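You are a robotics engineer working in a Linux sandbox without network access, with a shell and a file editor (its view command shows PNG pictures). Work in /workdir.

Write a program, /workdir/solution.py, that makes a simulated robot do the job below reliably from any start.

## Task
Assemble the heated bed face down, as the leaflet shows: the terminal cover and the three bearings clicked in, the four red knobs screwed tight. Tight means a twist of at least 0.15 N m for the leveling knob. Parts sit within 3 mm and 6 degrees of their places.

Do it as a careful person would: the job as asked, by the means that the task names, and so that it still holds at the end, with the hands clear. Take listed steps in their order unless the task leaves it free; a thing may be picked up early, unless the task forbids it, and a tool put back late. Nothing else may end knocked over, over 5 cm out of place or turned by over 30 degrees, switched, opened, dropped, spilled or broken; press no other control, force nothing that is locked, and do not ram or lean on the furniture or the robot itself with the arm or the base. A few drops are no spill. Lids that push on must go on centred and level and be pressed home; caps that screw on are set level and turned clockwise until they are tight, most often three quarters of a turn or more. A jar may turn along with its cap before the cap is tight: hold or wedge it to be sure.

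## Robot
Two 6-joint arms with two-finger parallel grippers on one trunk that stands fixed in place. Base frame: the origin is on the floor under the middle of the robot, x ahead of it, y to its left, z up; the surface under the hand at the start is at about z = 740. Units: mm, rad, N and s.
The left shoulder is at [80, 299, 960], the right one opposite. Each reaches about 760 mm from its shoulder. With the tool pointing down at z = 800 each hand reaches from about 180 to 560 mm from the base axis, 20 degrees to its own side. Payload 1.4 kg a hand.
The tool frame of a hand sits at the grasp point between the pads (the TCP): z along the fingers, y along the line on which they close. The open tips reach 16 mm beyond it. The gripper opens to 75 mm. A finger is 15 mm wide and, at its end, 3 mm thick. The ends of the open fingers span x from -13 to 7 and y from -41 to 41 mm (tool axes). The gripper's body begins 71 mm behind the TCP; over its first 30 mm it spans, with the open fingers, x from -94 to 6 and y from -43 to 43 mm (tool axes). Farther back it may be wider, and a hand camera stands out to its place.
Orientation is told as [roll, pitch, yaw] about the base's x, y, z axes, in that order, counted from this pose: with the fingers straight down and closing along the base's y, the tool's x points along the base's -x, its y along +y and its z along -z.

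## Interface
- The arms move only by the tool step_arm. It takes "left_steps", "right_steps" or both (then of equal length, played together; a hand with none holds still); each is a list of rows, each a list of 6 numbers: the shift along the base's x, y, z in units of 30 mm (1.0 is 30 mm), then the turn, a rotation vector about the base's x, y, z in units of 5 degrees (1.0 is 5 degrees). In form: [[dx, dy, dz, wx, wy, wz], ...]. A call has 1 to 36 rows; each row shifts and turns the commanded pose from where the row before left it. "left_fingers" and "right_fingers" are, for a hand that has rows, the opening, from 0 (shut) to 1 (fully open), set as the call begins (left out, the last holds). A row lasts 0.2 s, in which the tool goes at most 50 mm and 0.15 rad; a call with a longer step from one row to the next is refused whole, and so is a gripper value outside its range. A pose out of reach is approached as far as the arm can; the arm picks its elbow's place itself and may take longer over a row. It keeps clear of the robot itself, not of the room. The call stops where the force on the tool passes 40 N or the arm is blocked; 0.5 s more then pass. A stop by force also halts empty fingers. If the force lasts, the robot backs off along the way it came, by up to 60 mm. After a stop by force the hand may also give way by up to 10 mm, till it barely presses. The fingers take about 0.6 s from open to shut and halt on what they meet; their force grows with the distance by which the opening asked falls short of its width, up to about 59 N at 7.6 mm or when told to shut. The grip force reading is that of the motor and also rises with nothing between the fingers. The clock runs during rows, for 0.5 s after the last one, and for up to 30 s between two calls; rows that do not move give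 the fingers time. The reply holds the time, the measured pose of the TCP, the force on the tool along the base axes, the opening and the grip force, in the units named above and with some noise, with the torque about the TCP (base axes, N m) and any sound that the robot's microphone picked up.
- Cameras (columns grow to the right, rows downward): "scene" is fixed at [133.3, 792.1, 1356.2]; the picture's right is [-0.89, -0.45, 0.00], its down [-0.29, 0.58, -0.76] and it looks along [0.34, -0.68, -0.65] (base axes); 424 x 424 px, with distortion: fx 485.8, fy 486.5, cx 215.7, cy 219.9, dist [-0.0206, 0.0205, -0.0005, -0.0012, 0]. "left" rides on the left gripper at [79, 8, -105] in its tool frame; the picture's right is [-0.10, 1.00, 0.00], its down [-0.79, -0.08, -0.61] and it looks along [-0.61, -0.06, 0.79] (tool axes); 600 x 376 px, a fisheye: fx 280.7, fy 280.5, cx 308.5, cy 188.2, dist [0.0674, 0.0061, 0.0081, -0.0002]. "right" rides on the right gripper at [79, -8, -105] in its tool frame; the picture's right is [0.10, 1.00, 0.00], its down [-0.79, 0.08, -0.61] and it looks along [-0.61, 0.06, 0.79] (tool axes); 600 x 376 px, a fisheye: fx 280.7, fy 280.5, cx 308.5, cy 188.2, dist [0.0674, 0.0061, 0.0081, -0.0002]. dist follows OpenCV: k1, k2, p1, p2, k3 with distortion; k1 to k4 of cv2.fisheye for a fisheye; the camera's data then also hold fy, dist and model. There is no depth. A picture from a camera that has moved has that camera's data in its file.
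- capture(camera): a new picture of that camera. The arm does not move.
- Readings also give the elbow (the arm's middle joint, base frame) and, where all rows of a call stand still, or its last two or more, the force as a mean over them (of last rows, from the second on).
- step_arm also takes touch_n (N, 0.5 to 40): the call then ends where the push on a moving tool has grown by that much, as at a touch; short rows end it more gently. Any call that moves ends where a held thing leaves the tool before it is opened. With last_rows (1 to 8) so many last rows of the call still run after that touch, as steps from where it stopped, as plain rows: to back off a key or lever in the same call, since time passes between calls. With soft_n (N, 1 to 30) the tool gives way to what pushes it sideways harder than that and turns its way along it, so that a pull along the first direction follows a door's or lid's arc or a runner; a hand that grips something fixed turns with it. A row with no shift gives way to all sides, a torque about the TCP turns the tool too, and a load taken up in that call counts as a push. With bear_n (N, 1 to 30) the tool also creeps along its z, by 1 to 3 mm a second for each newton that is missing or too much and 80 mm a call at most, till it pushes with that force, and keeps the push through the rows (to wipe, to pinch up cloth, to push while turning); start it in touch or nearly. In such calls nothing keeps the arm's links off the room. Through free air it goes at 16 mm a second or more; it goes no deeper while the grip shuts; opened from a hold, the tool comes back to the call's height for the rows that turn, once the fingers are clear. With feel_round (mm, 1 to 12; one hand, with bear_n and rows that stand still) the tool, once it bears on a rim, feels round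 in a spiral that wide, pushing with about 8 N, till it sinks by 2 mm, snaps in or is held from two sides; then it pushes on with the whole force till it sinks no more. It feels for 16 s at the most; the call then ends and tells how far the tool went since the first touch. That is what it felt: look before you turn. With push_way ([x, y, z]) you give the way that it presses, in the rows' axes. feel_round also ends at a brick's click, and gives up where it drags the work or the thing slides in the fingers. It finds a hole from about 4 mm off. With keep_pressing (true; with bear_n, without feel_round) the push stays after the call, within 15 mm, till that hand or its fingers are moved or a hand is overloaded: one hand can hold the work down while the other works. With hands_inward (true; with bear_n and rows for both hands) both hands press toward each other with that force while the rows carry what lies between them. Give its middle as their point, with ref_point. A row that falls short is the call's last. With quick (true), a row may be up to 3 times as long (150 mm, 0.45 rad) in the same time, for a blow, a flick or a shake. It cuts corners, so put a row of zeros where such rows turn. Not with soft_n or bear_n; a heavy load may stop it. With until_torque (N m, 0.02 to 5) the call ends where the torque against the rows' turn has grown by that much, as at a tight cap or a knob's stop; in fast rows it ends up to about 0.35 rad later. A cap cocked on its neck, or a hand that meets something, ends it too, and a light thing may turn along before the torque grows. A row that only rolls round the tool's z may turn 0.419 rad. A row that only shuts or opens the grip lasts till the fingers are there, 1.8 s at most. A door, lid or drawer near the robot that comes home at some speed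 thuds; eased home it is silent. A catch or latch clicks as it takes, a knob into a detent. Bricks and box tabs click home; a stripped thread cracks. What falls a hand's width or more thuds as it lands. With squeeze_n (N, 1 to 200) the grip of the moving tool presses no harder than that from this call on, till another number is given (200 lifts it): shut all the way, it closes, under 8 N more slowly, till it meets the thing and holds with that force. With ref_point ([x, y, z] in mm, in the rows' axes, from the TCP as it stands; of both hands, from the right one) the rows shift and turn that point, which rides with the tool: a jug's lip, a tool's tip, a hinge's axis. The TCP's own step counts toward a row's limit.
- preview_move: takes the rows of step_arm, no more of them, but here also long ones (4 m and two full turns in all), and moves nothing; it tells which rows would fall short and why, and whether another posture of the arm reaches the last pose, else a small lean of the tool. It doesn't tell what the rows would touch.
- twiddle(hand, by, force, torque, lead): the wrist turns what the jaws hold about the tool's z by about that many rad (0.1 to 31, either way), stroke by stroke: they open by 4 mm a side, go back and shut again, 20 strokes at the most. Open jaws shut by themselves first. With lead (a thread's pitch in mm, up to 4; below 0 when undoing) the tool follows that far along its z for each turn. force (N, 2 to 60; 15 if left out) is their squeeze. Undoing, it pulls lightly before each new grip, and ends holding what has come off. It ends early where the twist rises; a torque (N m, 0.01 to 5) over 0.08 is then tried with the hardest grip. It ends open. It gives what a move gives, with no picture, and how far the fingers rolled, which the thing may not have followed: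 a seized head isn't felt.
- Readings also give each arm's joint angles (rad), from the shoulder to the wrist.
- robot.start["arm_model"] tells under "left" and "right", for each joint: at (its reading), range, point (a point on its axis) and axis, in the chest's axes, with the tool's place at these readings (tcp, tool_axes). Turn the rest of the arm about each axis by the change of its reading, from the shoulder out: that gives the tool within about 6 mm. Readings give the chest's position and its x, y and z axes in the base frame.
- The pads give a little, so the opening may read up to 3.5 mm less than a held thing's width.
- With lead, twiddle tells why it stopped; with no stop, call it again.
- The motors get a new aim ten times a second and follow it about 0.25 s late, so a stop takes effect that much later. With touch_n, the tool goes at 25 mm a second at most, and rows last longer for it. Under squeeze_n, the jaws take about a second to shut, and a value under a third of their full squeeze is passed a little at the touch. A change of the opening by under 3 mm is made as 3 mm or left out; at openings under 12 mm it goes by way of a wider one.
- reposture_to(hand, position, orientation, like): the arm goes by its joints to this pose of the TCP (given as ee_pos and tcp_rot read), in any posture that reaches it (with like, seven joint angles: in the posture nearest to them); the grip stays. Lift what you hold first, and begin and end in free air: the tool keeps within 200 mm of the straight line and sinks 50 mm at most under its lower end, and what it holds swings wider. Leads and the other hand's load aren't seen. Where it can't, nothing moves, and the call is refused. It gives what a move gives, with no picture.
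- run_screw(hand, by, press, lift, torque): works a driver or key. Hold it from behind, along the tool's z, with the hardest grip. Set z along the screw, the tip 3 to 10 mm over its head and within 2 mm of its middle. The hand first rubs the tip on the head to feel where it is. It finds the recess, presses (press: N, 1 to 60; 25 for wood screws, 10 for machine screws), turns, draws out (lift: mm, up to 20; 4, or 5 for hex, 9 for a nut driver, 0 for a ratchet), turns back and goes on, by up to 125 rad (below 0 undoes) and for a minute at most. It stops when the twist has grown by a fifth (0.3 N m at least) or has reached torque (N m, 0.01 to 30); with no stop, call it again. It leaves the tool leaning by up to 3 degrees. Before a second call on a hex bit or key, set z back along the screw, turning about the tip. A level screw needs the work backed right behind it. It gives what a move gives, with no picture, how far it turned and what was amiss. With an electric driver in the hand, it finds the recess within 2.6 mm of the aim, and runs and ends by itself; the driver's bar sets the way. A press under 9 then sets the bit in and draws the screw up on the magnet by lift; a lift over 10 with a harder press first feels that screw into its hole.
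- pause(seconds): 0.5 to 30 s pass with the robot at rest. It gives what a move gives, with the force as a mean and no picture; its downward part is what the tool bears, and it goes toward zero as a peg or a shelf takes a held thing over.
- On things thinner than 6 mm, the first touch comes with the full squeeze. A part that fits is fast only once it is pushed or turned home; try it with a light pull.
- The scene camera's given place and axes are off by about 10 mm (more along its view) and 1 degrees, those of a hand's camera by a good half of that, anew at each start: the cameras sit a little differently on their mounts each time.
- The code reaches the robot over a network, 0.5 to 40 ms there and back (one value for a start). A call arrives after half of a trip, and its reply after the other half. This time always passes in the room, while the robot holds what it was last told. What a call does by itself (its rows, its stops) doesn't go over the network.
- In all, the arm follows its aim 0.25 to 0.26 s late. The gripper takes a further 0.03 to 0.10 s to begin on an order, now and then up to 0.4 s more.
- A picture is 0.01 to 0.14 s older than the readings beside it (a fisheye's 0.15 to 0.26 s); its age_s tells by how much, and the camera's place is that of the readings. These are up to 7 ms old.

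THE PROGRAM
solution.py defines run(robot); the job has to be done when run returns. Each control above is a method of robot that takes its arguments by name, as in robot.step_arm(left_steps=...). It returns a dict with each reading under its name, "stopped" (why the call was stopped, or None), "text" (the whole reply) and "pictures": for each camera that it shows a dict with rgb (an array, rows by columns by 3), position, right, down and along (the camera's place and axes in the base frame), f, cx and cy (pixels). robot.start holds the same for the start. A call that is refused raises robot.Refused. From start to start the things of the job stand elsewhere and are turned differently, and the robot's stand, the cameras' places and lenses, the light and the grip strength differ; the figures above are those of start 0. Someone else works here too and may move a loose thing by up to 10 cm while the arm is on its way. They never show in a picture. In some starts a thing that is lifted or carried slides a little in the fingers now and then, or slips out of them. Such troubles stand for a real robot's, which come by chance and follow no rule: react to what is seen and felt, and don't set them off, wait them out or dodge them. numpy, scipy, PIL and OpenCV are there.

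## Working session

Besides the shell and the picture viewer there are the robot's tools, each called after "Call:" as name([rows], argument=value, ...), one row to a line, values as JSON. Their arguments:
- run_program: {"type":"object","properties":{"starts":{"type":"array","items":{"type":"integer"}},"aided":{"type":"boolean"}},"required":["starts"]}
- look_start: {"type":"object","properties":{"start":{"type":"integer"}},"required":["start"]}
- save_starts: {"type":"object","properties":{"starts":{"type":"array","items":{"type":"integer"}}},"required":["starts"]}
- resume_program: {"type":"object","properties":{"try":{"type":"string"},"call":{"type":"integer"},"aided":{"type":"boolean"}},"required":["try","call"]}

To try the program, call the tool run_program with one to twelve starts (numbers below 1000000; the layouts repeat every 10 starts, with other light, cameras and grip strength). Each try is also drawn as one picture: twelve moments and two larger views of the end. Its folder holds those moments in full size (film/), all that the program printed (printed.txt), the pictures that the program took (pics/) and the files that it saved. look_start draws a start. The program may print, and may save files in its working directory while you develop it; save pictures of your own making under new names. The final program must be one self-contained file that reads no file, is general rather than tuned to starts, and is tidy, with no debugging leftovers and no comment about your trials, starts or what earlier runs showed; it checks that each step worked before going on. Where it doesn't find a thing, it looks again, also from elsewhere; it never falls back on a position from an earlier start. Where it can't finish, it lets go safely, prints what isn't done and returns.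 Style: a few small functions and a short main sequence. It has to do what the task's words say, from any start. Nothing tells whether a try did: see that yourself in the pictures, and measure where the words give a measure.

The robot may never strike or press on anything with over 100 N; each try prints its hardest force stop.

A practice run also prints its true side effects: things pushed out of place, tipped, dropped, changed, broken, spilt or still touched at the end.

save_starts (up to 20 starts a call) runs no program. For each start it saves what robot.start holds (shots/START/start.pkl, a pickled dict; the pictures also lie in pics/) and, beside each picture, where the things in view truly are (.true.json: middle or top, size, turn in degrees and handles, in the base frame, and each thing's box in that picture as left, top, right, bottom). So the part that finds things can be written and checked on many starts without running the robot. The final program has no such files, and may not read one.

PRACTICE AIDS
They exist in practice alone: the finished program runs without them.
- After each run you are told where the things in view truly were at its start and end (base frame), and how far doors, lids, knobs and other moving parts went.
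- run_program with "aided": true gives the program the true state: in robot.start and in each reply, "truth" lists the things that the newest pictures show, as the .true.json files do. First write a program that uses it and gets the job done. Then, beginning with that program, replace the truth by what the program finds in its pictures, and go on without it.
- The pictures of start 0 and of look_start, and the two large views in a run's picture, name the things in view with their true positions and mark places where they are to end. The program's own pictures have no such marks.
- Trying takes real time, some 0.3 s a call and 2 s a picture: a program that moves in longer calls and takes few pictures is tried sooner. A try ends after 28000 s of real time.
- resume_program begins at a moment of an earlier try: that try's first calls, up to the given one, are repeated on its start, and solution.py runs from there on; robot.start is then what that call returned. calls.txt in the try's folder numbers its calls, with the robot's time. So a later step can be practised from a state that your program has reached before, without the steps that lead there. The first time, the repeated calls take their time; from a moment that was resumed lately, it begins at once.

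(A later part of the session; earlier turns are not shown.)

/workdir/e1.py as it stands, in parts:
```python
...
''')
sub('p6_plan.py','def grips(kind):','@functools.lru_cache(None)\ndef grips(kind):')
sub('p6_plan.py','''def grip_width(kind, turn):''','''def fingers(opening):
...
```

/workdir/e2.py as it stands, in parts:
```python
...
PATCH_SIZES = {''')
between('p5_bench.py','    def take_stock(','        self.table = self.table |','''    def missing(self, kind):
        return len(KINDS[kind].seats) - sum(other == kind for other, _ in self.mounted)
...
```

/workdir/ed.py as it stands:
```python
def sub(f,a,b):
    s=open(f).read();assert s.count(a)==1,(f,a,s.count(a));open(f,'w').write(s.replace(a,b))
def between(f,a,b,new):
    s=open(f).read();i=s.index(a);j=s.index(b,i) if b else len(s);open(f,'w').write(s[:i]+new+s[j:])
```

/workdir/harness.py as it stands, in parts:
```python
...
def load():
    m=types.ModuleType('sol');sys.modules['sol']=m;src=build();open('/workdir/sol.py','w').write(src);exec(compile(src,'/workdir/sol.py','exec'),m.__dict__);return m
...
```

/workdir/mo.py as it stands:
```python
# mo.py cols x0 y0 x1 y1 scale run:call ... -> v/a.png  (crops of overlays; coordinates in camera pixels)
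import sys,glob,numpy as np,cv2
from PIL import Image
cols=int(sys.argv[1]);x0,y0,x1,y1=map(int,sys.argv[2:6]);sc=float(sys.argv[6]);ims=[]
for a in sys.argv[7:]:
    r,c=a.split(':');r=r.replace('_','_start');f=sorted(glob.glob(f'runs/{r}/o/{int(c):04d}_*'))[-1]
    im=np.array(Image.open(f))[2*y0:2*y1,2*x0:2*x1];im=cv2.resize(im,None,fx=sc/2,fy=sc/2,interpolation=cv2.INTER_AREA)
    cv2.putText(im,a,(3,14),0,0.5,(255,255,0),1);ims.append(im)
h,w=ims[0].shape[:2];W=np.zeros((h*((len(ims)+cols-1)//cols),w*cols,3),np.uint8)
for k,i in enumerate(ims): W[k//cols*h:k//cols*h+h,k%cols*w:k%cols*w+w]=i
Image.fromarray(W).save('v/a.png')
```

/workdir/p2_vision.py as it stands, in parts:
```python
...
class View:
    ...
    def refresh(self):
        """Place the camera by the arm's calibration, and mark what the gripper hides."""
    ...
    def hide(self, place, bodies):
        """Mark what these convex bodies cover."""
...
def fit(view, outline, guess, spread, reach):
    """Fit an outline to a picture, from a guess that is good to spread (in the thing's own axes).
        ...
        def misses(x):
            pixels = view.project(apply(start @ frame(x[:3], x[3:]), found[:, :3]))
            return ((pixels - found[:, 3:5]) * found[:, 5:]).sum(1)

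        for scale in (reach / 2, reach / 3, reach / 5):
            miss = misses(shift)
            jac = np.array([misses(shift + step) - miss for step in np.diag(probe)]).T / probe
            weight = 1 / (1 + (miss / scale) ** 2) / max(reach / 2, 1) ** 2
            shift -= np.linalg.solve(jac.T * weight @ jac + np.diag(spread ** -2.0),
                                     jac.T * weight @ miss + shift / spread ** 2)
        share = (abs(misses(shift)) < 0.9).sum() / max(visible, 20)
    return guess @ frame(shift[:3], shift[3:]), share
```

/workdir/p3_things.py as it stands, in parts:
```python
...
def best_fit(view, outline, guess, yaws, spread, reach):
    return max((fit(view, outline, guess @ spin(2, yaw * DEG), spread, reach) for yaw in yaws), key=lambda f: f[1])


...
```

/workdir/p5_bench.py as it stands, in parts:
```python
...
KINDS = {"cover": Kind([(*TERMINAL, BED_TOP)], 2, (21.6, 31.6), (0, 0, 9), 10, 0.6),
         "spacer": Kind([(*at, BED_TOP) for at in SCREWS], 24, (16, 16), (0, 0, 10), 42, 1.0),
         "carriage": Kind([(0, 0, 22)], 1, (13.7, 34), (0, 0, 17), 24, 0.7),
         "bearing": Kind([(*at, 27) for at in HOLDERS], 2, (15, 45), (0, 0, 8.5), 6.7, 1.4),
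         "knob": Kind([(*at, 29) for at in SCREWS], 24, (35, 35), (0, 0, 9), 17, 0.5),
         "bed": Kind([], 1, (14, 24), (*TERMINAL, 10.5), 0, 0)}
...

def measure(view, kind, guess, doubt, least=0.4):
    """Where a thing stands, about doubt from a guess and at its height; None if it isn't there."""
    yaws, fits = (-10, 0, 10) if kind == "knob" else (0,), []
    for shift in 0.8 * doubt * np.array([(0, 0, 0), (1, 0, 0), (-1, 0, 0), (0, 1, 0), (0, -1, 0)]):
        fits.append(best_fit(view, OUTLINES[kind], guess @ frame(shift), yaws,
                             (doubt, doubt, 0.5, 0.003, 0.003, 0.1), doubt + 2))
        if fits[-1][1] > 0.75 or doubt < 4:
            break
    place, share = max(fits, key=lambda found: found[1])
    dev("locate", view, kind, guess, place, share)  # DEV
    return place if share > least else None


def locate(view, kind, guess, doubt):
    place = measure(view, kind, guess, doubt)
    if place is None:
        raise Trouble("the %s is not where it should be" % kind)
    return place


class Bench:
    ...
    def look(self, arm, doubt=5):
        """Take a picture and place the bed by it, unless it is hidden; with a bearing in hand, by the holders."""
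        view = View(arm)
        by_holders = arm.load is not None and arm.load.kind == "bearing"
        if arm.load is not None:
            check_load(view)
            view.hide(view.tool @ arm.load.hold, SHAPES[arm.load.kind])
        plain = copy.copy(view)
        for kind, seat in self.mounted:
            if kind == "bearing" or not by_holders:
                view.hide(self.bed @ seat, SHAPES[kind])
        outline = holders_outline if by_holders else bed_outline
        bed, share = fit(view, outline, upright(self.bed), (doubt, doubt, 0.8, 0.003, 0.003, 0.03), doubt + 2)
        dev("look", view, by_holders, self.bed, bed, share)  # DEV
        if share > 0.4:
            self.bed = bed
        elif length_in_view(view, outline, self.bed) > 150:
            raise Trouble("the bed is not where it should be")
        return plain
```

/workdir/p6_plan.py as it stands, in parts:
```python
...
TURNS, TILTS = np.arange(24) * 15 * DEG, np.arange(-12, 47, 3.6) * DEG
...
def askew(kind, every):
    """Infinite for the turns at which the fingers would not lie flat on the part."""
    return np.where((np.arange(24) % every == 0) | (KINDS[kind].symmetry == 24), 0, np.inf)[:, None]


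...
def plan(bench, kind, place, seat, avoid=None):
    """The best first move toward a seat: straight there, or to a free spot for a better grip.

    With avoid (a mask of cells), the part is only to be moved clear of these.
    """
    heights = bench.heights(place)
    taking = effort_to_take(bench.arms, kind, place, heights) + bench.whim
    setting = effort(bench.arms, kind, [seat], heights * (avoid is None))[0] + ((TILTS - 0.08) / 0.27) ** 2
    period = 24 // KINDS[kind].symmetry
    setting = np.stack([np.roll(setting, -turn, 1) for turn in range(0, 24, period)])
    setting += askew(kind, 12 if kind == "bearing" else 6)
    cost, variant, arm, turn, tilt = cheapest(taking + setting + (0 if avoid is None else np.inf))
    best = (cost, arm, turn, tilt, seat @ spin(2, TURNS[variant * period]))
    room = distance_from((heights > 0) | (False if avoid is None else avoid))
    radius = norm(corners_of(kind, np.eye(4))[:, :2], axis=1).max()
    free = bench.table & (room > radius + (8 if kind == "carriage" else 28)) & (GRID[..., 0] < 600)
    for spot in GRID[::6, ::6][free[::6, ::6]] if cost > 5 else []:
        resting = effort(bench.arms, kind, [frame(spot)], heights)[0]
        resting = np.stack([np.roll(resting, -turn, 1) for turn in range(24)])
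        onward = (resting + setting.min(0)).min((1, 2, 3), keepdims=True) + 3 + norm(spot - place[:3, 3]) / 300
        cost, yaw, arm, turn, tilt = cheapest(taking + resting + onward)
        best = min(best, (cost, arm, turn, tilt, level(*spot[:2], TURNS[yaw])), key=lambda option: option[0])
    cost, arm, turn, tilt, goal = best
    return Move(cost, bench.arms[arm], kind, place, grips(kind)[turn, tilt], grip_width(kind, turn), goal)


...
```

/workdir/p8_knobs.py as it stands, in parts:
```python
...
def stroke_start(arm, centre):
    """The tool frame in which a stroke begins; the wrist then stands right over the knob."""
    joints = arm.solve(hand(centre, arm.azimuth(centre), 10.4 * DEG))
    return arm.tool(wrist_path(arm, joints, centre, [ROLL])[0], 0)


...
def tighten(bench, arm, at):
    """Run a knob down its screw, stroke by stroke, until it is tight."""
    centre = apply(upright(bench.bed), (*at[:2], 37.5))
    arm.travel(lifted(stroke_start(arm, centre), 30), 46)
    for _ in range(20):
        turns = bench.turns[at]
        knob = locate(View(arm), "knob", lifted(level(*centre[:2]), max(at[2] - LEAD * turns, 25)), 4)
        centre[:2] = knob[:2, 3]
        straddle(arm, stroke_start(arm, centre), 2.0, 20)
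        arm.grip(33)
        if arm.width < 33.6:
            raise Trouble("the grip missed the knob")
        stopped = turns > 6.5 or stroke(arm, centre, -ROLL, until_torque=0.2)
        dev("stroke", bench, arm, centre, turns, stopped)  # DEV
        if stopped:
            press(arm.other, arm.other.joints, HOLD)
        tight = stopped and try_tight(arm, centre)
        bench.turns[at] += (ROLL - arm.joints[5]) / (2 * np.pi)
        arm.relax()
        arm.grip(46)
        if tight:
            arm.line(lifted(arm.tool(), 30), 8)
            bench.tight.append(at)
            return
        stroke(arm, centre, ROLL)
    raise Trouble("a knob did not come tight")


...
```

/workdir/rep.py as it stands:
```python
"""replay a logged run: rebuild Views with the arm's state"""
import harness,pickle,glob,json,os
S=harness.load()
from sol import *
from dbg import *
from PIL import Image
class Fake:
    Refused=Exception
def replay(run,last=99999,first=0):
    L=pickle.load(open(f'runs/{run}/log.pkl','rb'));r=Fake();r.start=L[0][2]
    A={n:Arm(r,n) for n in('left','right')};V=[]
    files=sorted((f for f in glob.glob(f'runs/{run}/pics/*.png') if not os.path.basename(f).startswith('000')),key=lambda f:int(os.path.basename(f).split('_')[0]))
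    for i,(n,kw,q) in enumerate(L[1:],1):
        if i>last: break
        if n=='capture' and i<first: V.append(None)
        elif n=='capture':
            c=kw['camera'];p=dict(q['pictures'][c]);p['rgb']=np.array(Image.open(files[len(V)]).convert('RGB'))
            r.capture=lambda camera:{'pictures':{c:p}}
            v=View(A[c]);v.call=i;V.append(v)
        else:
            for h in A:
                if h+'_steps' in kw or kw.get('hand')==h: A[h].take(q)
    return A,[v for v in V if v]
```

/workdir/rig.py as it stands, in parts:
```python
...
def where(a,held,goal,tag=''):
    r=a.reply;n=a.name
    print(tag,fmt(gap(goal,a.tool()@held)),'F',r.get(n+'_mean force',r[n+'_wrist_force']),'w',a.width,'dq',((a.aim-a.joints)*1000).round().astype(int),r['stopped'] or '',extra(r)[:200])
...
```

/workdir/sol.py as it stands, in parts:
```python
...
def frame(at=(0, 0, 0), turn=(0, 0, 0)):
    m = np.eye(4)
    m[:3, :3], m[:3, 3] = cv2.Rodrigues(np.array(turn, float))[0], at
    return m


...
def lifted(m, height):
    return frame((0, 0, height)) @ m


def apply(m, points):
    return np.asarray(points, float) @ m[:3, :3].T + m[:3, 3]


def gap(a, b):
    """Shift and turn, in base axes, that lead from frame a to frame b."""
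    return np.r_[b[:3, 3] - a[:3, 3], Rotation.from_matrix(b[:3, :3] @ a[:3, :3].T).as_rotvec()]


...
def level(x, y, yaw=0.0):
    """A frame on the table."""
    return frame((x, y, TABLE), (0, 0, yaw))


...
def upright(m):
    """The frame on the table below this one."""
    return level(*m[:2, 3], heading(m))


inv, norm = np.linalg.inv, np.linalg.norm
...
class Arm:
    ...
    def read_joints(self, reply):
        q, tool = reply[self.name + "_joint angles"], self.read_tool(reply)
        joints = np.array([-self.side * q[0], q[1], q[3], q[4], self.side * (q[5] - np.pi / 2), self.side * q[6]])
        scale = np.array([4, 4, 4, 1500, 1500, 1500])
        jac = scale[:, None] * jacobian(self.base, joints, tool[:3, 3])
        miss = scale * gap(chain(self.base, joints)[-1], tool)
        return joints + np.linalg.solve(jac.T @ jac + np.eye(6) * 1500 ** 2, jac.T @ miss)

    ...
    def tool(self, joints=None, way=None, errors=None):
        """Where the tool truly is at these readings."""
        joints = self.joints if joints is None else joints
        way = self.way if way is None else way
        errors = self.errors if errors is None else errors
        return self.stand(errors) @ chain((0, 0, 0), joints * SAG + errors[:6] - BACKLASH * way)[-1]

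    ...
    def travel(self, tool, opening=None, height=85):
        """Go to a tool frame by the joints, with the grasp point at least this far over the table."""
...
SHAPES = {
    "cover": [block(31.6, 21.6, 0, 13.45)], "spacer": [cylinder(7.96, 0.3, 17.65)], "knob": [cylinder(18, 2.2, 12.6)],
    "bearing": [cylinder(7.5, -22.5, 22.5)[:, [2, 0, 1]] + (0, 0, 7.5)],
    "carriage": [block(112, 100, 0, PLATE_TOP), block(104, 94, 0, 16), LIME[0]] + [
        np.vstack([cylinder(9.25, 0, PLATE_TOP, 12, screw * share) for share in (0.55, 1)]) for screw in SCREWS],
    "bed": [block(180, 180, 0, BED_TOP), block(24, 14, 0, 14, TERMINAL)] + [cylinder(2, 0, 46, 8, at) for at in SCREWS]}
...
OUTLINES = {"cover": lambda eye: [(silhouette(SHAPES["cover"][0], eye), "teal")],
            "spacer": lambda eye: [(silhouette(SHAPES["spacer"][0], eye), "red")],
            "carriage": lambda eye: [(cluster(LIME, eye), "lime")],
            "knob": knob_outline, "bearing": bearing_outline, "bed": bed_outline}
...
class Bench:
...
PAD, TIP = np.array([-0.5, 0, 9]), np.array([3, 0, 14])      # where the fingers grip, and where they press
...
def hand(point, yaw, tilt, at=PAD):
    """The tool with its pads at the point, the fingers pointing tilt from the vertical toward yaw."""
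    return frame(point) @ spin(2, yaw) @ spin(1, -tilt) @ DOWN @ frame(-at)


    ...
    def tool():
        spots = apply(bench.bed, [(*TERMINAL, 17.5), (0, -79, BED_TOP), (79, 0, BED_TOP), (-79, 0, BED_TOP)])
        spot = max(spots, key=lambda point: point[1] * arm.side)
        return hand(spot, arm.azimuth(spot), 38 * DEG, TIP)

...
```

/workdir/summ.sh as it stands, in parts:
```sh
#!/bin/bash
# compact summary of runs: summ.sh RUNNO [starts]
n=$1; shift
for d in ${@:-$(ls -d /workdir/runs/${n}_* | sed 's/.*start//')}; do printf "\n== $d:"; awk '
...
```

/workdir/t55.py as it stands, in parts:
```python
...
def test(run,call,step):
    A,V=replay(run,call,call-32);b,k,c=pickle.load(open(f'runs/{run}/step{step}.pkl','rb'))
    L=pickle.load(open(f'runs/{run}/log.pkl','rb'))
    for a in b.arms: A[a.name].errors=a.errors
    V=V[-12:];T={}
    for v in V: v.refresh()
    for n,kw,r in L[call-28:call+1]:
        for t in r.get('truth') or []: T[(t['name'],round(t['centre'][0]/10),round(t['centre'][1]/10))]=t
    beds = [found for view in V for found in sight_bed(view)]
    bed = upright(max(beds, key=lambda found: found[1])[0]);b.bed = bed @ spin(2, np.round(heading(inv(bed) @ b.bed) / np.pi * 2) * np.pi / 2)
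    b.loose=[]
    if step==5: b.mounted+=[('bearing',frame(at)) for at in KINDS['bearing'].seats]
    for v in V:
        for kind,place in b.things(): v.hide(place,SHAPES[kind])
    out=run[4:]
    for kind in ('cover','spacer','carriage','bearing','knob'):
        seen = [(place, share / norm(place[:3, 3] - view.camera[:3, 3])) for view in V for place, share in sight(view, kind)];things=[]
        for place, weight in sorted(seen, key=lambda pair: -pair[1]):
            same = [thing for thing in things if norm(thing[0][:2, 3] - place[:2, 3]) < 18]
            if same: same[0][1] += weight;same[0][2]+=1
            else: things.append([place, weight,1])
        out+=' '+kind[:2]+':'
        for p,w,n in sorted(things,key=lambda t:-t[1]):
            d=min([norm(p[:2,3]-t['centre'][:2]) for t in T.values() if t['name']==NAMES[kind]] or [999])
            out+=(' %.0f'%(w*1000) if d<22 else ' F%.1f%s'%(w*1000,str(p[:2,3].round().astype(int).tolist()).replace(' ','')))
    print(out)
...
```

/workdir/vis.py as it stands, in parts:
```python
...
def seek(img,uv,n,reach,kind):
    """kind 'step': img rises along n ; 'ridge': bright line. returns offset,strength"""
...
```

```bash
cd /workdir && mkdir -p old/r057 && cp p[0-9]_*.py old/r057/ && ./summ.sh 057; grep -h weights runs/057*/o.txt | grep -v "\] 0$" | cut -c1-120
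```

```text
== 60: kn> kn> be> co. snap22 sp. sp sh3.5/0.93. sp... sp> sp. ca. be. snap22 be. snap18 be> be. snap22 kn. kn. kn. kn. T0.46 T0.45 T0.47
   calls 1219 t 2132 real 3952
== 61: co> sp> be> co
   !213  the cover is not where it should be
   co. snap18 sp. sp.. sp. sp. ca. be. snap22 be. snap22 be. snap22 kn.. kn. kn. kn.... T0.47 T0.47 T0.45
   calls 1391 t 2299 real 4107
== 62: sp> kn> be> R R co sh3.2/0.79.... snap18 sp. sp. sp sh3.0/0.97.. sp. ca sh5.9/0.93. be. snap22 be
   !688  the bed is not where it should be
   be. snap22 be. snap22 kn. kn. kn. kn. T0.46 T0.46 T0.52
   calls 1435 t 2425 real 4162
== 63: co> sp> sp> be> co. snap18 sp. sp. sp
   !370  the spacer is not where it should be
   sp... sp. ca> ca sh4.6/0.51 sh4.7/0.54 sh4.7/0.55 sh4.6/0.55. be. snap18 R R R R be. R R R R R R be
   !931  the bed is not where it should be
   be
   !1001  the bed is not where it should be
   be
   !1060  the bed is not where it should be
   be
   !1118  the bed is not where it should be
   be> be> be. snap22 kn. kn. kn. kn... T0.46 T0.49 T0.46
   calls 1848 t 3053 real 4556
== 65: be> co... snap14 sp. sp.. sp. sp. ca. be. snap18 be. snap22 R R be. snap22 kn... kn. kn....... kn... T0.47 T0.47 T0.46
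   calls 1382 t 2269 real 4021
== 67: be> co. snap18 sp>
   !189  the spacer is not where it should be
   sp. sp. sp. sp. ca. be> be. snap18 be> be. snap22 be> be. snap22 kn. kn. kn. kn. T0.49 T0.08 T0.42 T0.44
   calls 1167 t 2057 real 3756
== 68: sp> be> co. snap26 sp. sp.. sp. sp> sp. ca. be. snap18 be. snap18 be> be. snap18 kn. kn. kn. kn
   !794  the knob is not where it should be
   kn... T0.43
   !996  the grip missed the knob
   T0.43 T0.45
   calls 1311 t 2288 real 4056
== 69: kn> be> co..... snap18 sp. sp... sp. sp... ca. be. snap18 be. snap26 be. snap18 kn. kn. kn. kn.. T0.52 T0.5 T0.47
   calls 1268 t 2177 real 3975
== 73: co> sp>
   !134  the spacer is not where it should be
   sp> sp> be> co... snap26 sp. sp. sp. sp. ca> ca. be. snap22 R R be> be. snap18 R R R R be. snap22 kn. kn. kn. kn. T0.48 T0.46 T0.51
   calls 1492 t 2567 real 4199
== 74: kn> sp> be> co
   !232  the cover is not where it should be
   co. snap22 sp. sp.. sp. sp. ca.. be. snap22 be> be. snap22 be> be. snap18 kn. kn. kn. kn. T0.48 T0.55
   !1130  the grip missed the knob
   T0.5
   calls 1338 t 2362 real 4145
== 76: kn> be> co.. snap22 sp. sp. sp> sp. sp> sp. ca. be. snap26 be. snap22 be> be. snap26 kn. kn. kn. kn. T0.55 T0.46 T0.49
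   calls 1173 t 2074 real 4100
== 84: sp> kn> be> co. snap22 sp. sp. sp. sp. ca.. be. snap22 be> be. snap22 be> be. kn. kn. kn. kn..... T0.48 T0.54 T0.43
   calls 1325 t 2267 real 4142
```

```bash
cd /workdir && grep -B7 "TROUBLE the bed is not" runs/057_start63/o.txt runs/057_start62/o.txt -h | grep -v "^Trouble\|weights\|stock" | cut -c1-130 | head -34; python mo.py 2 100 0 500 260 1.25 057_63:931 057_63:1001 057_63:1118 057_62:688
```

```text
916 MOVE bearing right cost 7.7 tilt 35 roll 28 w15 [612. -67.] -> [468.  25. 767.] t 1311 real 1132
920  locate bearing [-2.1,2.2,0.3,-0.,-0.,0.9] 0.62 w31.5 T[618, -59, 748] y52 t141
927  locate bearing [-0.3,-0.2,0.3,0.,-0.,0.2] 0.86 w13.3 T[618, -58, 748] y52 t144
927   hold [ 0.1  0.1 -0.5]
929   look [-1.,-3.,0.8,0.,0.1,-0.3] 0.50 866
931   look [0.4,-1.3,-0.1,-0.,0.1,-0.1] 0.37 808
931 TROUBLE the bed is not where it should be
--
983 MOVE bearing right cost 7.9 tilt 35 roll 28 w15 [614. -63.] -> [468.  26. 767.] t 1412 real 1209
987  locate bearing [-3.7,4.1,0.4,0.,-0.,1.9] 0.61 w30.8 T[618, -55, 748] y52 t164
997  locate bearing [-1.2,-1.1,0.2,0.,-0.,0.3] 0.76 w13.3 T[617, -54, 748] y53 t170
997   hold [ 1.3  0.3 -1.1]
999   look [-2.,-2.9,0.7,-0.,0.1,0.1] 0.53 688
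1001   look [0.8,-1.5,0.4,-0.,0.2,-0.3] 0.38 830
1001 TROUBLE the bed is not where it should be
--
1047  locate bearing [-1.1,3.,0.5,0.,-0.,0.8] 0.68 w31.2 T[615, -54, 748] y54 t174
1052  locate bearing [-0.,0.4,0.3,0.,-0.,0.6] 0.90 w13.3 T[616, -53, 748] y54 t171
1052   hold [-0.4  0.2 -0.1]
1054   look [-1.9,-2.6,0.7,-0.,0.1,0.1] 0.53 717
1056   look [0.8,-1.6,-0.3,-0.1,0.1,-0.2] 0.42 809
1060   look [-0.2,0.5,0.2,-0.,-0.,-0.1] 0.40 1087
1060 TROUBLE the bed is not where it should be
--
1103 MOVE bearing right cost 11.2 tilt 35 roll 29 w15 [611. -62.] -> [468.  25. 767.] t 1594 real 1341
1107  locate bearing [-1.9,5.2,0.5,0.,-0.,0.7] 0.65 w30.8 T[617, -52, 747] y54 t165
1114  locate bearing [-1.,-0.8,0.1,0.,-0.,0.7] 0.77 w13.7 T[616, -51, 748] y54 t167
1114   hold [ 0.9  0.4 -0.8]
1116   look [-2.2,-2.7,0.9,-0.,0.2,-0.] 0.59 725
1118   look [0.9,-1.3,-0.2,-0.1,0.2,-0.1] 0.40 793
1118 TROUBLE the bed is not where it should be
--
662  locate bearing [-1.2,-1.9,0.2,-0.,0.,-0.7] 0.66 w30.6 T[563, 153, 747] y-155 t0
676  locate bearing [-0.2,-0.2,0.1,-0.,0.1,-0.9] 0.84 w13.8 T[563, 152, 747] y-157 t1
```

View /workdir/v/a.png

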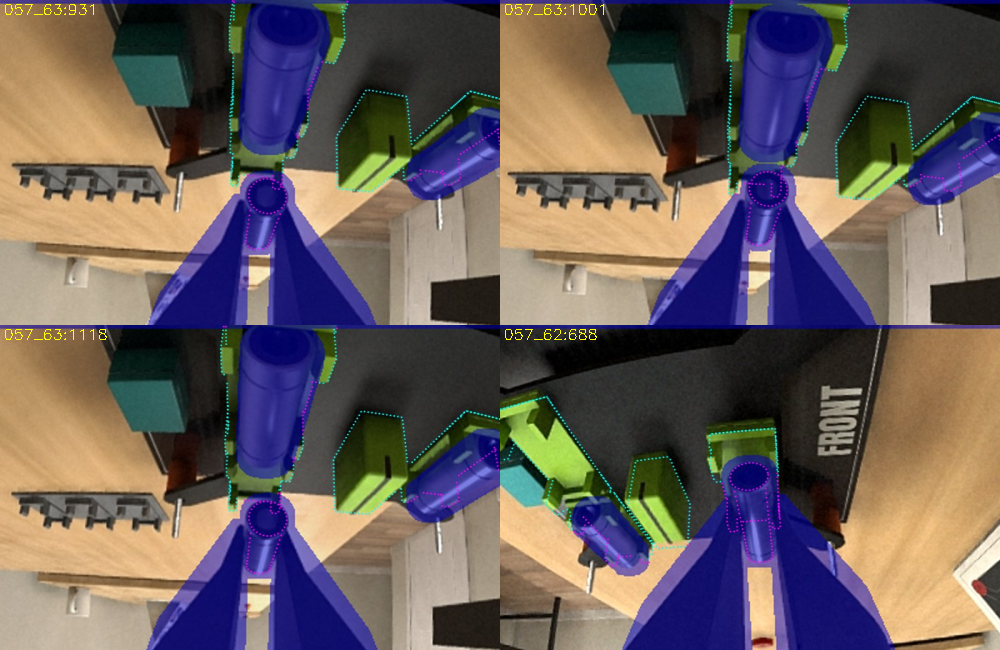

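```bash
cd /workdir && awk '$1>=658 && $1<=688' runs/057_start62/o.txt | cut -c1-120 | head -9; for s in runs/05[457]_start*; do awk -v s=${s#runs/} 'function out(){if(n)printf "%s %s %d %d %s %d\n",k,s,t,r,n,c} /MOVE/{out();k=$3;t=$8;r=$10;n=0;c=$1} /DAB/{n++} END{out()}' $s/o.txt; done > v/dabs.txt; python - <<'E'
import numpy as np,collections
D=collections.defaultdict(list)
for l in open('/workdir/v/dabs.txt'):
    k,s,t,r,n,c=l.split();D[k].append((int(t),abs(int(r)),int(n),s,c))
for k in ('cover','spacer','carriage','knob'):
    a=np.array([x[:3] for x in D[k]])
    print(k,' '.join('t%d-%d:n%d m%.1f'%(lo,hi,((a[:,0]>=lo)&(a[:,0]<hi)).sum(),a[(a[:,0]>=lo)&(a[:,0]<hi),2].mean()) for lo,hi in((0,8),(8,15),(15,22),(22,30),(30,50)) if ((a[:,0]>=lo)&(a[:,0]<hi)).any()),'|',' '.join('r%d-%d:n%d m%.1f'%(lo,hi,((a[:,1]>=lo)&(a[:,1]<hi)).sum(),a[(a[:,1]>=lo)&(a[:,1]<hi),2].mean()) for lo,hi in((0,20),(20,45),(45,70),(70,120)) if ((a[:,1]>=lo)&(a[:,1]<hi)).any()))
    print('   ',[x for x in D[k] if x[2]>=4])
E
```

```text
658 MOVE bearing left cost 2.8 tilt 20 roll 45 w15 [557. 154.] -> [464.  -5. 768.] t 912 real 786
662  locate bearing [-1.2,-1.9,0.2,-0.,0.,-0.7] 0.66 w30.6 T[563, 153, 747] y-155 t0
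676  locate bearing [-0.2,-0.2,0.1,-0.,0.1,-0.9] 0.84 w13.8 T[563, 152, 747] y-157 t1
676   hold [ 0.2 -0.1 -0.2]
678   look [-1.3,-0.9,0.7,0.,0.,-0.7] 0.61 517
680   look [0.9,-1.5,0.7,-0.,-0.1,-0.2] 0.47 941
688   look [-1.1,-1.8,0.5,0.,-0.1,-0.5] 0.37 932
688 TROUBLE the bed is not where it should be
cover t0-8:n9 m1.8 t8-15:n5 m1.6 t15-22:n16 m1.2 t22-30:n3 m2.7 | r0-20:n13 m1.3 r20-45:n4 m1.8 r45-70:n7 m1.3 r70-120:n9 m2.1
    [(28, 30, 4, '057_start62', '239'), (2, 81, 5, '057_start69', '176')]
spacer t0-8:n35 m1.5 t8-15:n52 m1.3 t15-22:n16 m1.2 t22-30:n16 m1.3 t30-50:n13 m1.5 | r0-20:n127 m1.4 r20-45:n4 m1.0 r45-70:n1 m1.0
    [(2, 10, 5, '054_start40', '349'), (35, 2, 4, '054_start48', '427'), (10, 3, 6, '055_start66', '439')]
carriage t0-8:n6 m1.0 t8-15:n16 m1.1 t15-22:n11 m2.3 | r0-20:n18 m1.9 r45-70:n3 m1.0 r70-120:n12 m1.0
    [(17, 18, 7, '055_start64', '373'), (17, 18, 7, '055_start64', '688')]
knob t0-8:n16 m2.0 t8-15:n38 m1.1 t15-22:n37 m1.1 t22-30:n7 m1.0 t30-50:n14 m1.1 | r0-20:n110 m1.2 r20-45:n2 m1.0
    [(2, 7, 4, '057_start61', '901'), (2, 6, 7, '057_start65', '779'), (2, 17, 5, '057_start84', '851')]
```

```bash
cd /workdir && grep -B6 "TROUBLE the grip missed" runs/057_start68/o.txt runs/057_start74/o.txt -h | grep -v "^Trouble" | cut -c1-170; awk '/== step 6/{p=1} /== step 7/{p=0} p' runs/057_start65/o.txt | grep "MOVE\|miss\|DAB" | cut -c1-100 | sed -n 12,36p
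```

```text
967  locate knob [-0.4,-0.5,-0.3,-0.,0.,3.7] 0.91 w46.0 T[364, 67, 772] y110 t0
971  stroke 5.82 [ 1.  -1.2 -0.4] q5 0.47 F[1, 2, 0] T0.0 w34.3/16 dq[0, 0, 0, 0, 0, 1]   stopped in row 13 (left hand): the torque grew by the amount asked; the commande
974    twist q5 0.37 F[-1, -1, 0] T0.38 w33.9/56 dq[0, 0, 0, 4, -7, -46]  
975    twist q5 0.24 F[-1, -1, 0] T0.43 w33.9/56 dq[0, 0, -2, 8, -11, -54]  
980  locate knob [4.4,2.2,0.6,0.,-0.,12.] 0.87 w46.0 T[515, 64, 776] y57 t0
996 TROUBLE the grip missed the knob
--
1093    twist q5 0.42 F[-1, -2, 0] T0.45 w33.9/56 dq[0, 0, -1, -3, -15, -55]  
1094    twist q5 0.29 F[-3, 0, 0] T0.55 w33.9/56 dq[1, 0, -2, -2, -21, -69]  
1105 == step 8 t 1777 real 2658
1107   look [2.5,2.2,-0.1,0.,-0.,-0.3] 0.95 733
1114  locate knob [1.1,1.,0.5,0.,0.,9.8] 0.46 w45.9 T[507, -75, 776] y-138 t0
1130 TROUBLE the grip missed the knob
758   miss [0.67 0.28] h 2.1 0.3,0.2,-0.]
770   miss [0.55 0.45] h 1.9 0.4,0.2,0.]
772  DAB 0 0 7.8 F[-4, -3, 3] T0.0 w34.3/30 dq[0, 31, 0, 9, 0, 3]  
779 MOVE knob right cost 0.0 tilt 2 roll 6 w35 [ 438. -497.] -> [355. -74. 769.] t 1032 real 1014
801   miss [ 0.27 -0.46] h 3.7 -0.1,-0.4,-0.9]
805   miss [-0.07 -0.34] h 3.8 0.1,-0.3,-0.2]
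818   miss [-0.42  0.2 ] h 3.6 -0.,-0.3,-0.9]
821  DAB 0 0 1.9 F[-3, -1, 8] T0.05 w34.3/30 dq[-2, 47, 2, 0, 2, 1]  
835   miss [ 0.08 -0.19] h 4.4 -0.,-0.1,0.6]
838  DAB -1 0 1.4 F[-4, -2, 7] T0.03 w34.3/30 dq[-1, 46, 2, -3, 1, -2]  
843   miss [ 0.13 -0.17] h 3.7 -0.1,-0.2,0.2]
846  DAB 1 0 2.8 F[-2, -1, 6] T0.04 w34.3/30 dq[0, 47, 0, 3, 0, 1]  
851   miss [-0.76  0.13] h 4.7 -0.3,0.5,0.1]
855   miss [-0.49 -0.46] h 4.8 -0.4,0.4,0.4]
857   miss [-0.54 -0.28] h 4.7 -0.4,0.4,0.1]
860  DAB -2 0 1.4 F[-4, -3, 7] T-0.01 w34.3/30 dq[-1, 46, 2, -2, 0, 0]  
866   miss [0.21 0.18] h 3.7 -0.4,0.4,0.4]
869  DAB 2 0 3.0 F[-4, -3, 7] T0.04 w34.3/30 dq[-2, 44, 2, -2, 1, 1]  
875   miss [ 0.37 -0.07] h 3.0 -0.9,1.1,0.1]
883   miss [0.37 0.15] h 3.1 -0.8,1.1,0.2]
884   miss [0.39 0.16] h 3.1 -0.8,1.1,0.2]
887  DAB 0 1 2.8 F[-4, -2, 6] T-0.02 w34.3/30 dq[2, 47, 1, 2, 2, 0]  
901   miss [0.64 0.71] h 2.4 -1.1,1.3,0.7]
909   miss [0.07 0.27] h 2.6 -1.4,1.2,-0.4]
912  DAB 0 -1 12.9 F[-2, -1, 1] T-0.01 w34.3/30 dq[0, 19, 5, 15, -1, 0]  
```

```bash
cd /workdir && python mo.py 3 190 40 430 230 1.4 057_68:980 057_74:1114 057_65:818 057_84:$(awk '$1>851&&/DAB/{print last;exit} / look /{last=$1}' runs/057_start84/o.txt) 057_62:680 057_62:688; python - <<'E'
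import pickle
for s,a,b in ((68,980,996),(74,1114,1130)):
    L=pickle.load(open(f'/workdir/runs/057_start{s}/log.pkl','rb'))
    for i in range(a,b+1):
        n,kw,r=L[i];h='left' if 'left_steps' in kw else 'right'
        if n=='step_arm' and (i-a)%3==1 or i==b: print(s,i,h,r[h+'_ee_pos'],r[h+'_wrist_force'],r[h+'_width'],r[h+'_finger_force'])
E
awk '$1>996&&$1<1110' runs/057_start68/o.txt | grep "locate\|stroke" | head -4 | cut -c1-130
```

```text
68 981 left [518.2, 55.1, 815.4] [-9.3, 5.5, 0.1] 46.0 0.0
68 984 left [521.0, 55.0, 802.7] [2.0, -2.0, 4.6] 46.0 0.0
68 987 left [520.2, 55.4, 803.2] [-10.7, 5.7, 2.0] 46.0 0.1
68 990 left [520.4, 54.7, 803.5] [-2.6, 1.4, 4.6] 46.0 0.2
68 993 left [520.6, 55.5, 803.2] [-6.5, 4.0, 3.0] 46.0 0.0
68 996 left [517.5, 57.0, 802.6] [7.6, -4.5, 6.8] 33.1 0.2
74 1115 right [514.2, -74.5, 811.0] [-5.1, -2.2, -0.1] 45.9 0.1
74 1118 right [515.9, -74.6, 798.0] [8.0, 4.1, 6.2] 45.9 0.0
74 1121 right [515.5, -74.2, 798.2] [9.1, 3.5, 6.8] 45.9 0.0
74 1124 right [515.6, -74.5, 798.3] [-4.0, -1.6, 3.6] 45.9 0.0
74 1127 right [515.7, -74.9, 798.3] [-3.7, -2.3, 3.8] 45.9 0.1
74 1130 right [513.6, -76.0, 797.8] [-1.2, -0.1, 3.3] 33.0 0.0
1036  locate knob [-0.4,2.6,-0.,0.,0.,-17.1] 0.95 w46.0 T[515, 64, 776] y57 t0
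1040  stroke 0.00 [1.4 0.7 0.1] q5 -1.83 F[3, -2, 0] T0.04 w34.3/15 dq[1, 0, 0, 4, -8, -3]    | other [ 1.  1. 12.]
1044  locate knob [-1.,-0.8,0.1,0.,0.,-13.7] 0.98 w46.4 T[515, 64, 775] y-149 t0
1049  stroke 0.58 [ 0.8 -0.  -1.2] q5 -1.82 F[0, 1, 1] T0.03 w34.3/16 dq[1, 1, -3, 7, -1, -6]    | other [ 1.  1. 11.]
```

View /workdir/v/a.png

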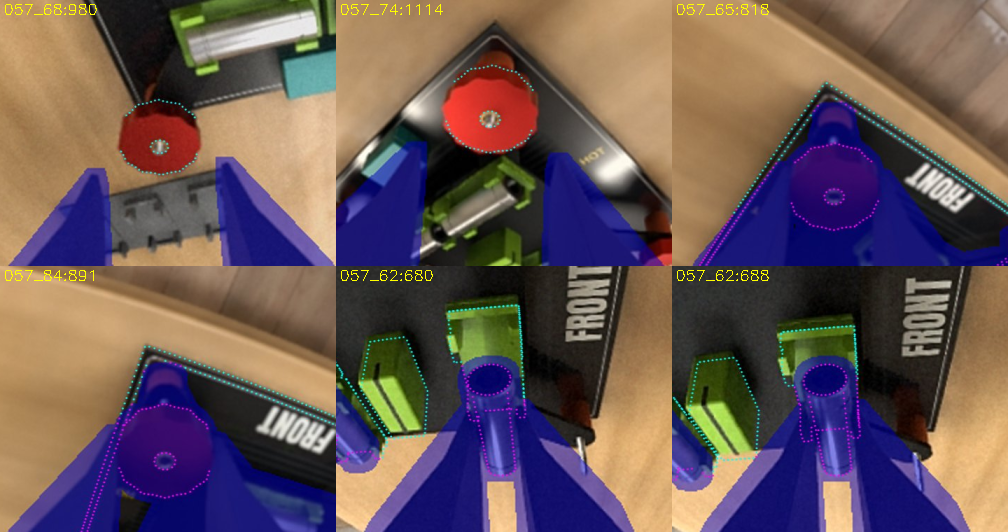

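```bash
cd /workdir && cat > e3.py <<'E'
from ed import *
sub('p2_vision.py','''        share = (abs(misses(shift)) < 0.9).sum() / max(visible, 20)
''','''        slack = np.maximum(0.9, 100 / norm(apply(seen, found[:, :3]), axis=1))
        share = (abs(misses(shift)) < slack).sum() / max(visible, 20)
''')
between('p5_bench.py','def measure(','def locate(','''def seek(view, outline, guess, doubt, yaws=(0,), turn=0.1):
    """Fit an outline at its height, about doubt from a guess; from several sides, unless it fits well at once."""
    fits = []
    for shift in 0.8 * doubt * np.array([(0, 0, 0), (1, 0, 0), (-1, 0, 0), (0, 1, 0), (0, -1, 0)]):
        fits.append(best_fit(view, outline, guess @ frame(shift), yaws, (doubt, doubt, 0.6, 0.003, 0.003, turn), doubt + 2))
        if fits[-1][1] > 0.75 or doubt < 4:
            break
    return max(fits, key=lambda found: found[1])


def measure(view, kind, guess, doubt, least=0.4):
    """Where a thing stands; None if it isn't there."""
    place, share = seek(view, OUTLINES[kind], guess, doubt, (-10, 0, 10) if kind == "knob" else (0,))
    dev("locate", view, kind, guess, place, share)  # DEV
    return place if share > least else None


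''')
sub('p5_bench.py','''fit(view, outline, upright(self.bed), (doubt, doubt, 0.8, 0.003, 0.003, 0.03), doubt + 2)''','''seek(view, outline, upright(self.bed), doubt, turn=0.03)''')
E
python e3.py; cat > t60.py <<'E'
from rep import *
S.dev=lambda *a:None
for run,calls,step in (('057_start62',(678,680,688),5),('057_start63',(929,931,1001,1060,1118),5)):
    b,k,c=pickle.load(open(f'runs/{run}/step{step}.pkl','rb'));b6=pickle.load(open(f'runs/{run}/step{step+1}.pkl','rb'))[0]
    A,V=replay(run,calls[-1],calls[0]);bed=b.bed
    for v in V:
        if v.call in calls:
            v.arm.errors=[a for a in b.arms if a.name==v.arm.name][0].errors;v.refresh()
            v.hide(v.tool@inv(hand((0,0,8.5),0,0.35)),SHAPES['bearing'])
            for kind,seat in b6.mounted[6:7+(run[-1]=='3')]: v.hide(bed@seat,SHAPES[kind])
            p1,s1=fit(v,holders_outline,upright(bed),(5,5,.8,.003,.003,.03),7);p,s=seek(v,holders_outline,upright(bed),5,turn=.03)
            print(run,v.call,gap(bed,p1)[:3].round(1),'%.2f'%s1,gap(bed,p)[:3].round(1),'%.2f'%s);bed=p
for s,a,e,k in ((68,980,996,7),(74,1114,1130,8)):
    b=pickle.load(open(f'runs/057_start{s}/step{k}.pkl','rb'))[0];L=pickle.load(open(f'runs/057_start{s}/log.pkl','rb'));arm=b.arms[s==74]
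    A,V=replay(f'057_start{s}',a,a);v=V[-1];v.arm.errors=arm.errors;v.refresh()
    at=min(KINDS['knob'].seats,key=lambda at:norm(apply(b.bed,at)[:2]-v.tool[:2,3]));kn=measure(v,'knob',lifted(level(*apply(b.bed,at)[:2]),29),4)
    for i in range(a+1,a+5):
        t=arm.tool(arm.read_joints(L[i][2]),0);print(s,i,len(L[i][1][arm.name+'_steps']),'pad-knob (tool xy, z)',(t[:3,:3].T@(apply(t,PAD)-kn[:3,3])*(1,1,0))[:2].round(1),(apply(t,PAD)-kn[:3,3]).round(1))
E
python t60.py; python - <<'E'
import pickle,glob,collections
C=collections.Counter()
for f in glob.glob('/workdir/runs/057_*/log.pkl'):
    for n,kw,r in pickle.load(open(f,'rb')):
        if r.get('heard'): C[str(r['heard'])]+=1
        if r.get('stopped'): C[r['stopped'].split(':')[1][:40]]+=1
print(C)
E
```

```text
057_start62 678 [-0.5 -0.5  0.1] 0.62 [-0.6 -0.5  0.1] 0.62
057_start62 680 [ 1.  -1.4  0.1] 0.47 [ 1.1  1.8 -0.5] 0.66
057_start62 688 [-0.7 -1.3  0. ] 0.58 [-0.7 -1.3  0. ] 0.58
057_start63 929 [ 0.3 -1.  -0.3] 0.49 [ 0.3 -1.  -0.4] 0.49
057_start63 931 [ 0.4 -1.3 -0.9] 0.37 [ 0.4 -1.3 -0.9] 0.39
057_start63 1001 [-0.   0.4  0.5] 0.38 [-0.   0.4  0.5] 0.39
057_start63 1060 [-0.5  0.3 -0.2] 0.43 [-0.5  0.3 -0.2] 0.44
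057_start63 1118 [ 0.3 -0.8 -0.4] 0.40 [ 0.3 -0.8 -0.4] 0.41
68 981 6 pad-knob (tool xy, z) [-6.  -1.8] [ 0.3 -1.7 32.2]
68 982 3 pad-knob (tool xy, z) [-6.6  1.2] [-1.3  1.3 22.9]
68 983 6 pad-knob (tool xy, z) [-3.4 -4.1] [ 3.1 -1.7 18.5]
68 984 3 pad-knob (tool xy, z) [-3.5 -4.5] [ 3.2 -1.7 19.1]
74 1115 5 pad-knob (tool xy, z) [-8.2 -3.4] [ 1.2  2.  32.2]
74 1116 3 pad-knob (tool xy, z) [-6.6 -0.3] [-0.6  0.6 24.8]
74 1117 6 pad-knob (tool xy, z) [-3.6 -4.5] [ 3.4  1.7 18.9]
74 1118 3 pad-knob (tool xy, z) [-3.6 -4.6] [ 3.4  1.7 19.2]
Counter({' the torque grew by the amount asked; th': 49, 'snap': 48, ' the arm was blocked (hand on something ': 1})
```

View /workdir/runs/057_start63/film.png

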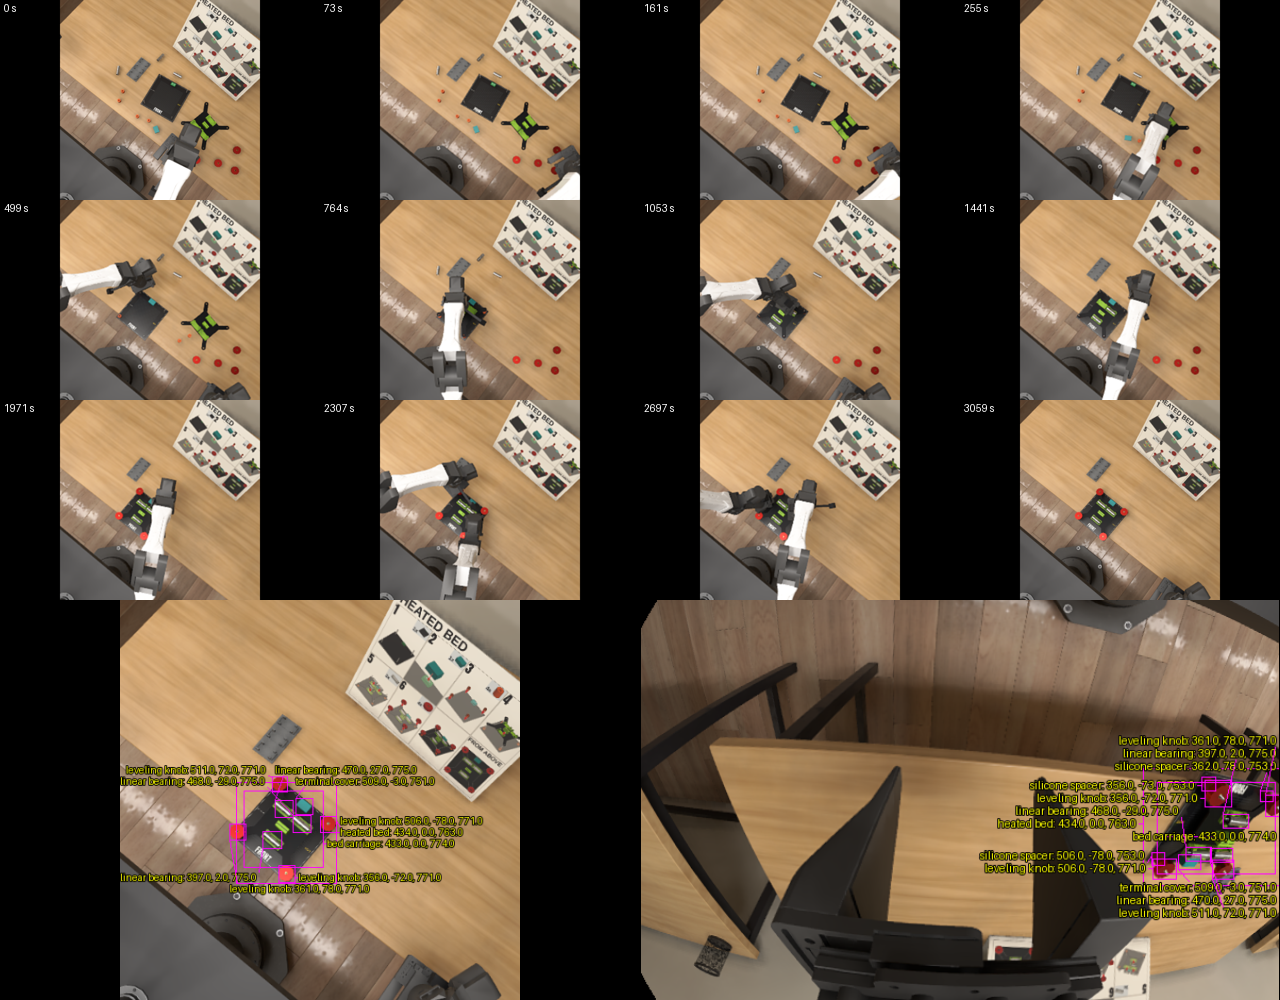

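```bash
cd /workdir && cat > e4.py <<'E'
from ed import *
sub('p2_vision.py','''        slack = np.maximum(0.9, 100 / norm(apply(seen, found[:, :3]), axis=1))
        share = (abs(misses(shift)) < slack).sum() / max(visible, 20)
''','''        share = (abs(misses(shift)) < 0.9).sum() / max(visible, 20)
''')
sub('p5_bench.py','        if share > 0.4:\n','        if share > (0.3 if by_holders else 0.4):\n')
sub('p8_knobs.py','arm.travel(lifted(stroke_start(arm, centre), 30), 46)','arm.travel(lifted(stroke_start(arm, centre), 30), 54)')
sub('p6_plan.py','((TILTS - 0.08) / 0.27) ** 2','((TILTS - 0.22) / 0.22) ** 2')
sub('p6_plan.py','''    setting += askew(kind, 12 if kind == "bearing" else 6)
''','''    setting += askew(kind, 12) + np.where(TILTS < 0.47, 0, np.inf) if kind == "bearing" else askew(kind, 6)
''')
E
python e4.py; python - <<'E'
import pickle,glob
for f in glob.glob('/workdir/runs/057_*/log.pkl'):
    L=pickle.load(open(f,'rb'))
    for i,(n,kw,r) in enumerate(L):
        if 'blocked' in str(r.get('stopped')): print(f,i,r['stopped'],[k for k in kw],r['left_wrist_force'],r['right_wrist_force'])
E
for s in 0 1 2 3 4 5 6 7 8 9; do python - $s <<'E'
import json,glob,sys
T={}
for f in glob.glob(f'/workdir/shots/{sys.argv[1]}/**/*.true.json',recursive=True):
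    d=json.load(open(f));d=d if isinstance(d,list) else d.get('things',d)
    for t in d: T[(t['name'],round(t['centre'][0]/3),round(t['centre'][1]/3))]=t
P=[t['centre'] for t in T.values() if 'rest' not in t['name'] and 'leaflet' not in t['name']]
print(sys.argv[1],'x',min(p[0] for p in P),max(p[0] for p in P),'y',min(p[1] for p in P),max(p[1] for p in P),[(t['name'].split()[-1],t['centre'][:2],t['yaw']) for t in T.values() if t['name'] in('heated bed','bearing rest','bed carriage','leaflet')])
E
done
```

```text
/workdir/runs/057_start63/log.pkl 785 stopped in row 3 (left hand): the arm was blocked (hand on something outside); the commanded pose is now the measured one ['left_steps'] [0.1, 0.5, 4.4] [-0.4, 0.4, 0.0]
0 x 296.0 638.0 y -232.0 474.0 [('bed', [470.0, 100.0], -90.0), ('carriage', [441.0, -232.0], -83.0), ('rest', [505.0, 310.0], -90.0)]
1 x 345.0 607.0 y -441.0 400.0 [('bed', [540.0, -9.0], 77.0), ('carriage', [579.0, -224.0], -90.0), ('rest', [555.0, 210.0], -90.0)]
2 x 299.0 707.0 y -466.0 509.0 [('bed', [491.0, -29.0], 98.0), ('carriage', [529.0, -297.0], 86.0), ('rest', [505.0, 260.0], -90.0)]
3 x 414.0 722.0 y -496.0 235.0 [('bed', [572.0, -37.0], -82.0), ('carriage', [579.0, -269.0], 77.0), ('rest', [605.0, 160.0], -90.0)]
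4 x 372.0 675.0 y -347.0 325.0 [('bed', [545.0, -28.0], -90.0), ('carriage', [546.0, -289.0], -111.0), ('rest', [555.0, 210.0], -90.0)]
5 x 359.0 675.0 y -507.0 352.0 [('bed', [487.0, 27.0], -87.0), ('carriage', [556.0, -353.0], 92.0), ('rest', [555.0, 210.0], -90.0)]
6 x 309.0 665.0 y -339.0 404.0 [('bed', [470.0, 50.0], -90.0), ('carriage', [538.0, -144.0], 2.0), ('rest', [505.0, 260.0], -90.0)]
7 x 292.0 637.0 y -481.0 275.0 [('bed', [443.0, -16.0], 178.0), ('carriage', [458.0, -311.0], 93.0), ('rest', [505.0, 160.0], -90.0)]
8 x 372.0 668.0 y -537.0 311.0 [('bed', [568.0, -71.0], 18.0), ('carriage', [574.0, -303.0], 96.0), ('rest', [555.0, 160.0], -90.0)]
9 x 298.0 591.0 y -541.0 341.0 [('bed', [489.0, -45.0], 101.0), ('carriage', [508.0, -361.0], 7.0), ('rest', [505.0, 160.0], -90.0)]
```

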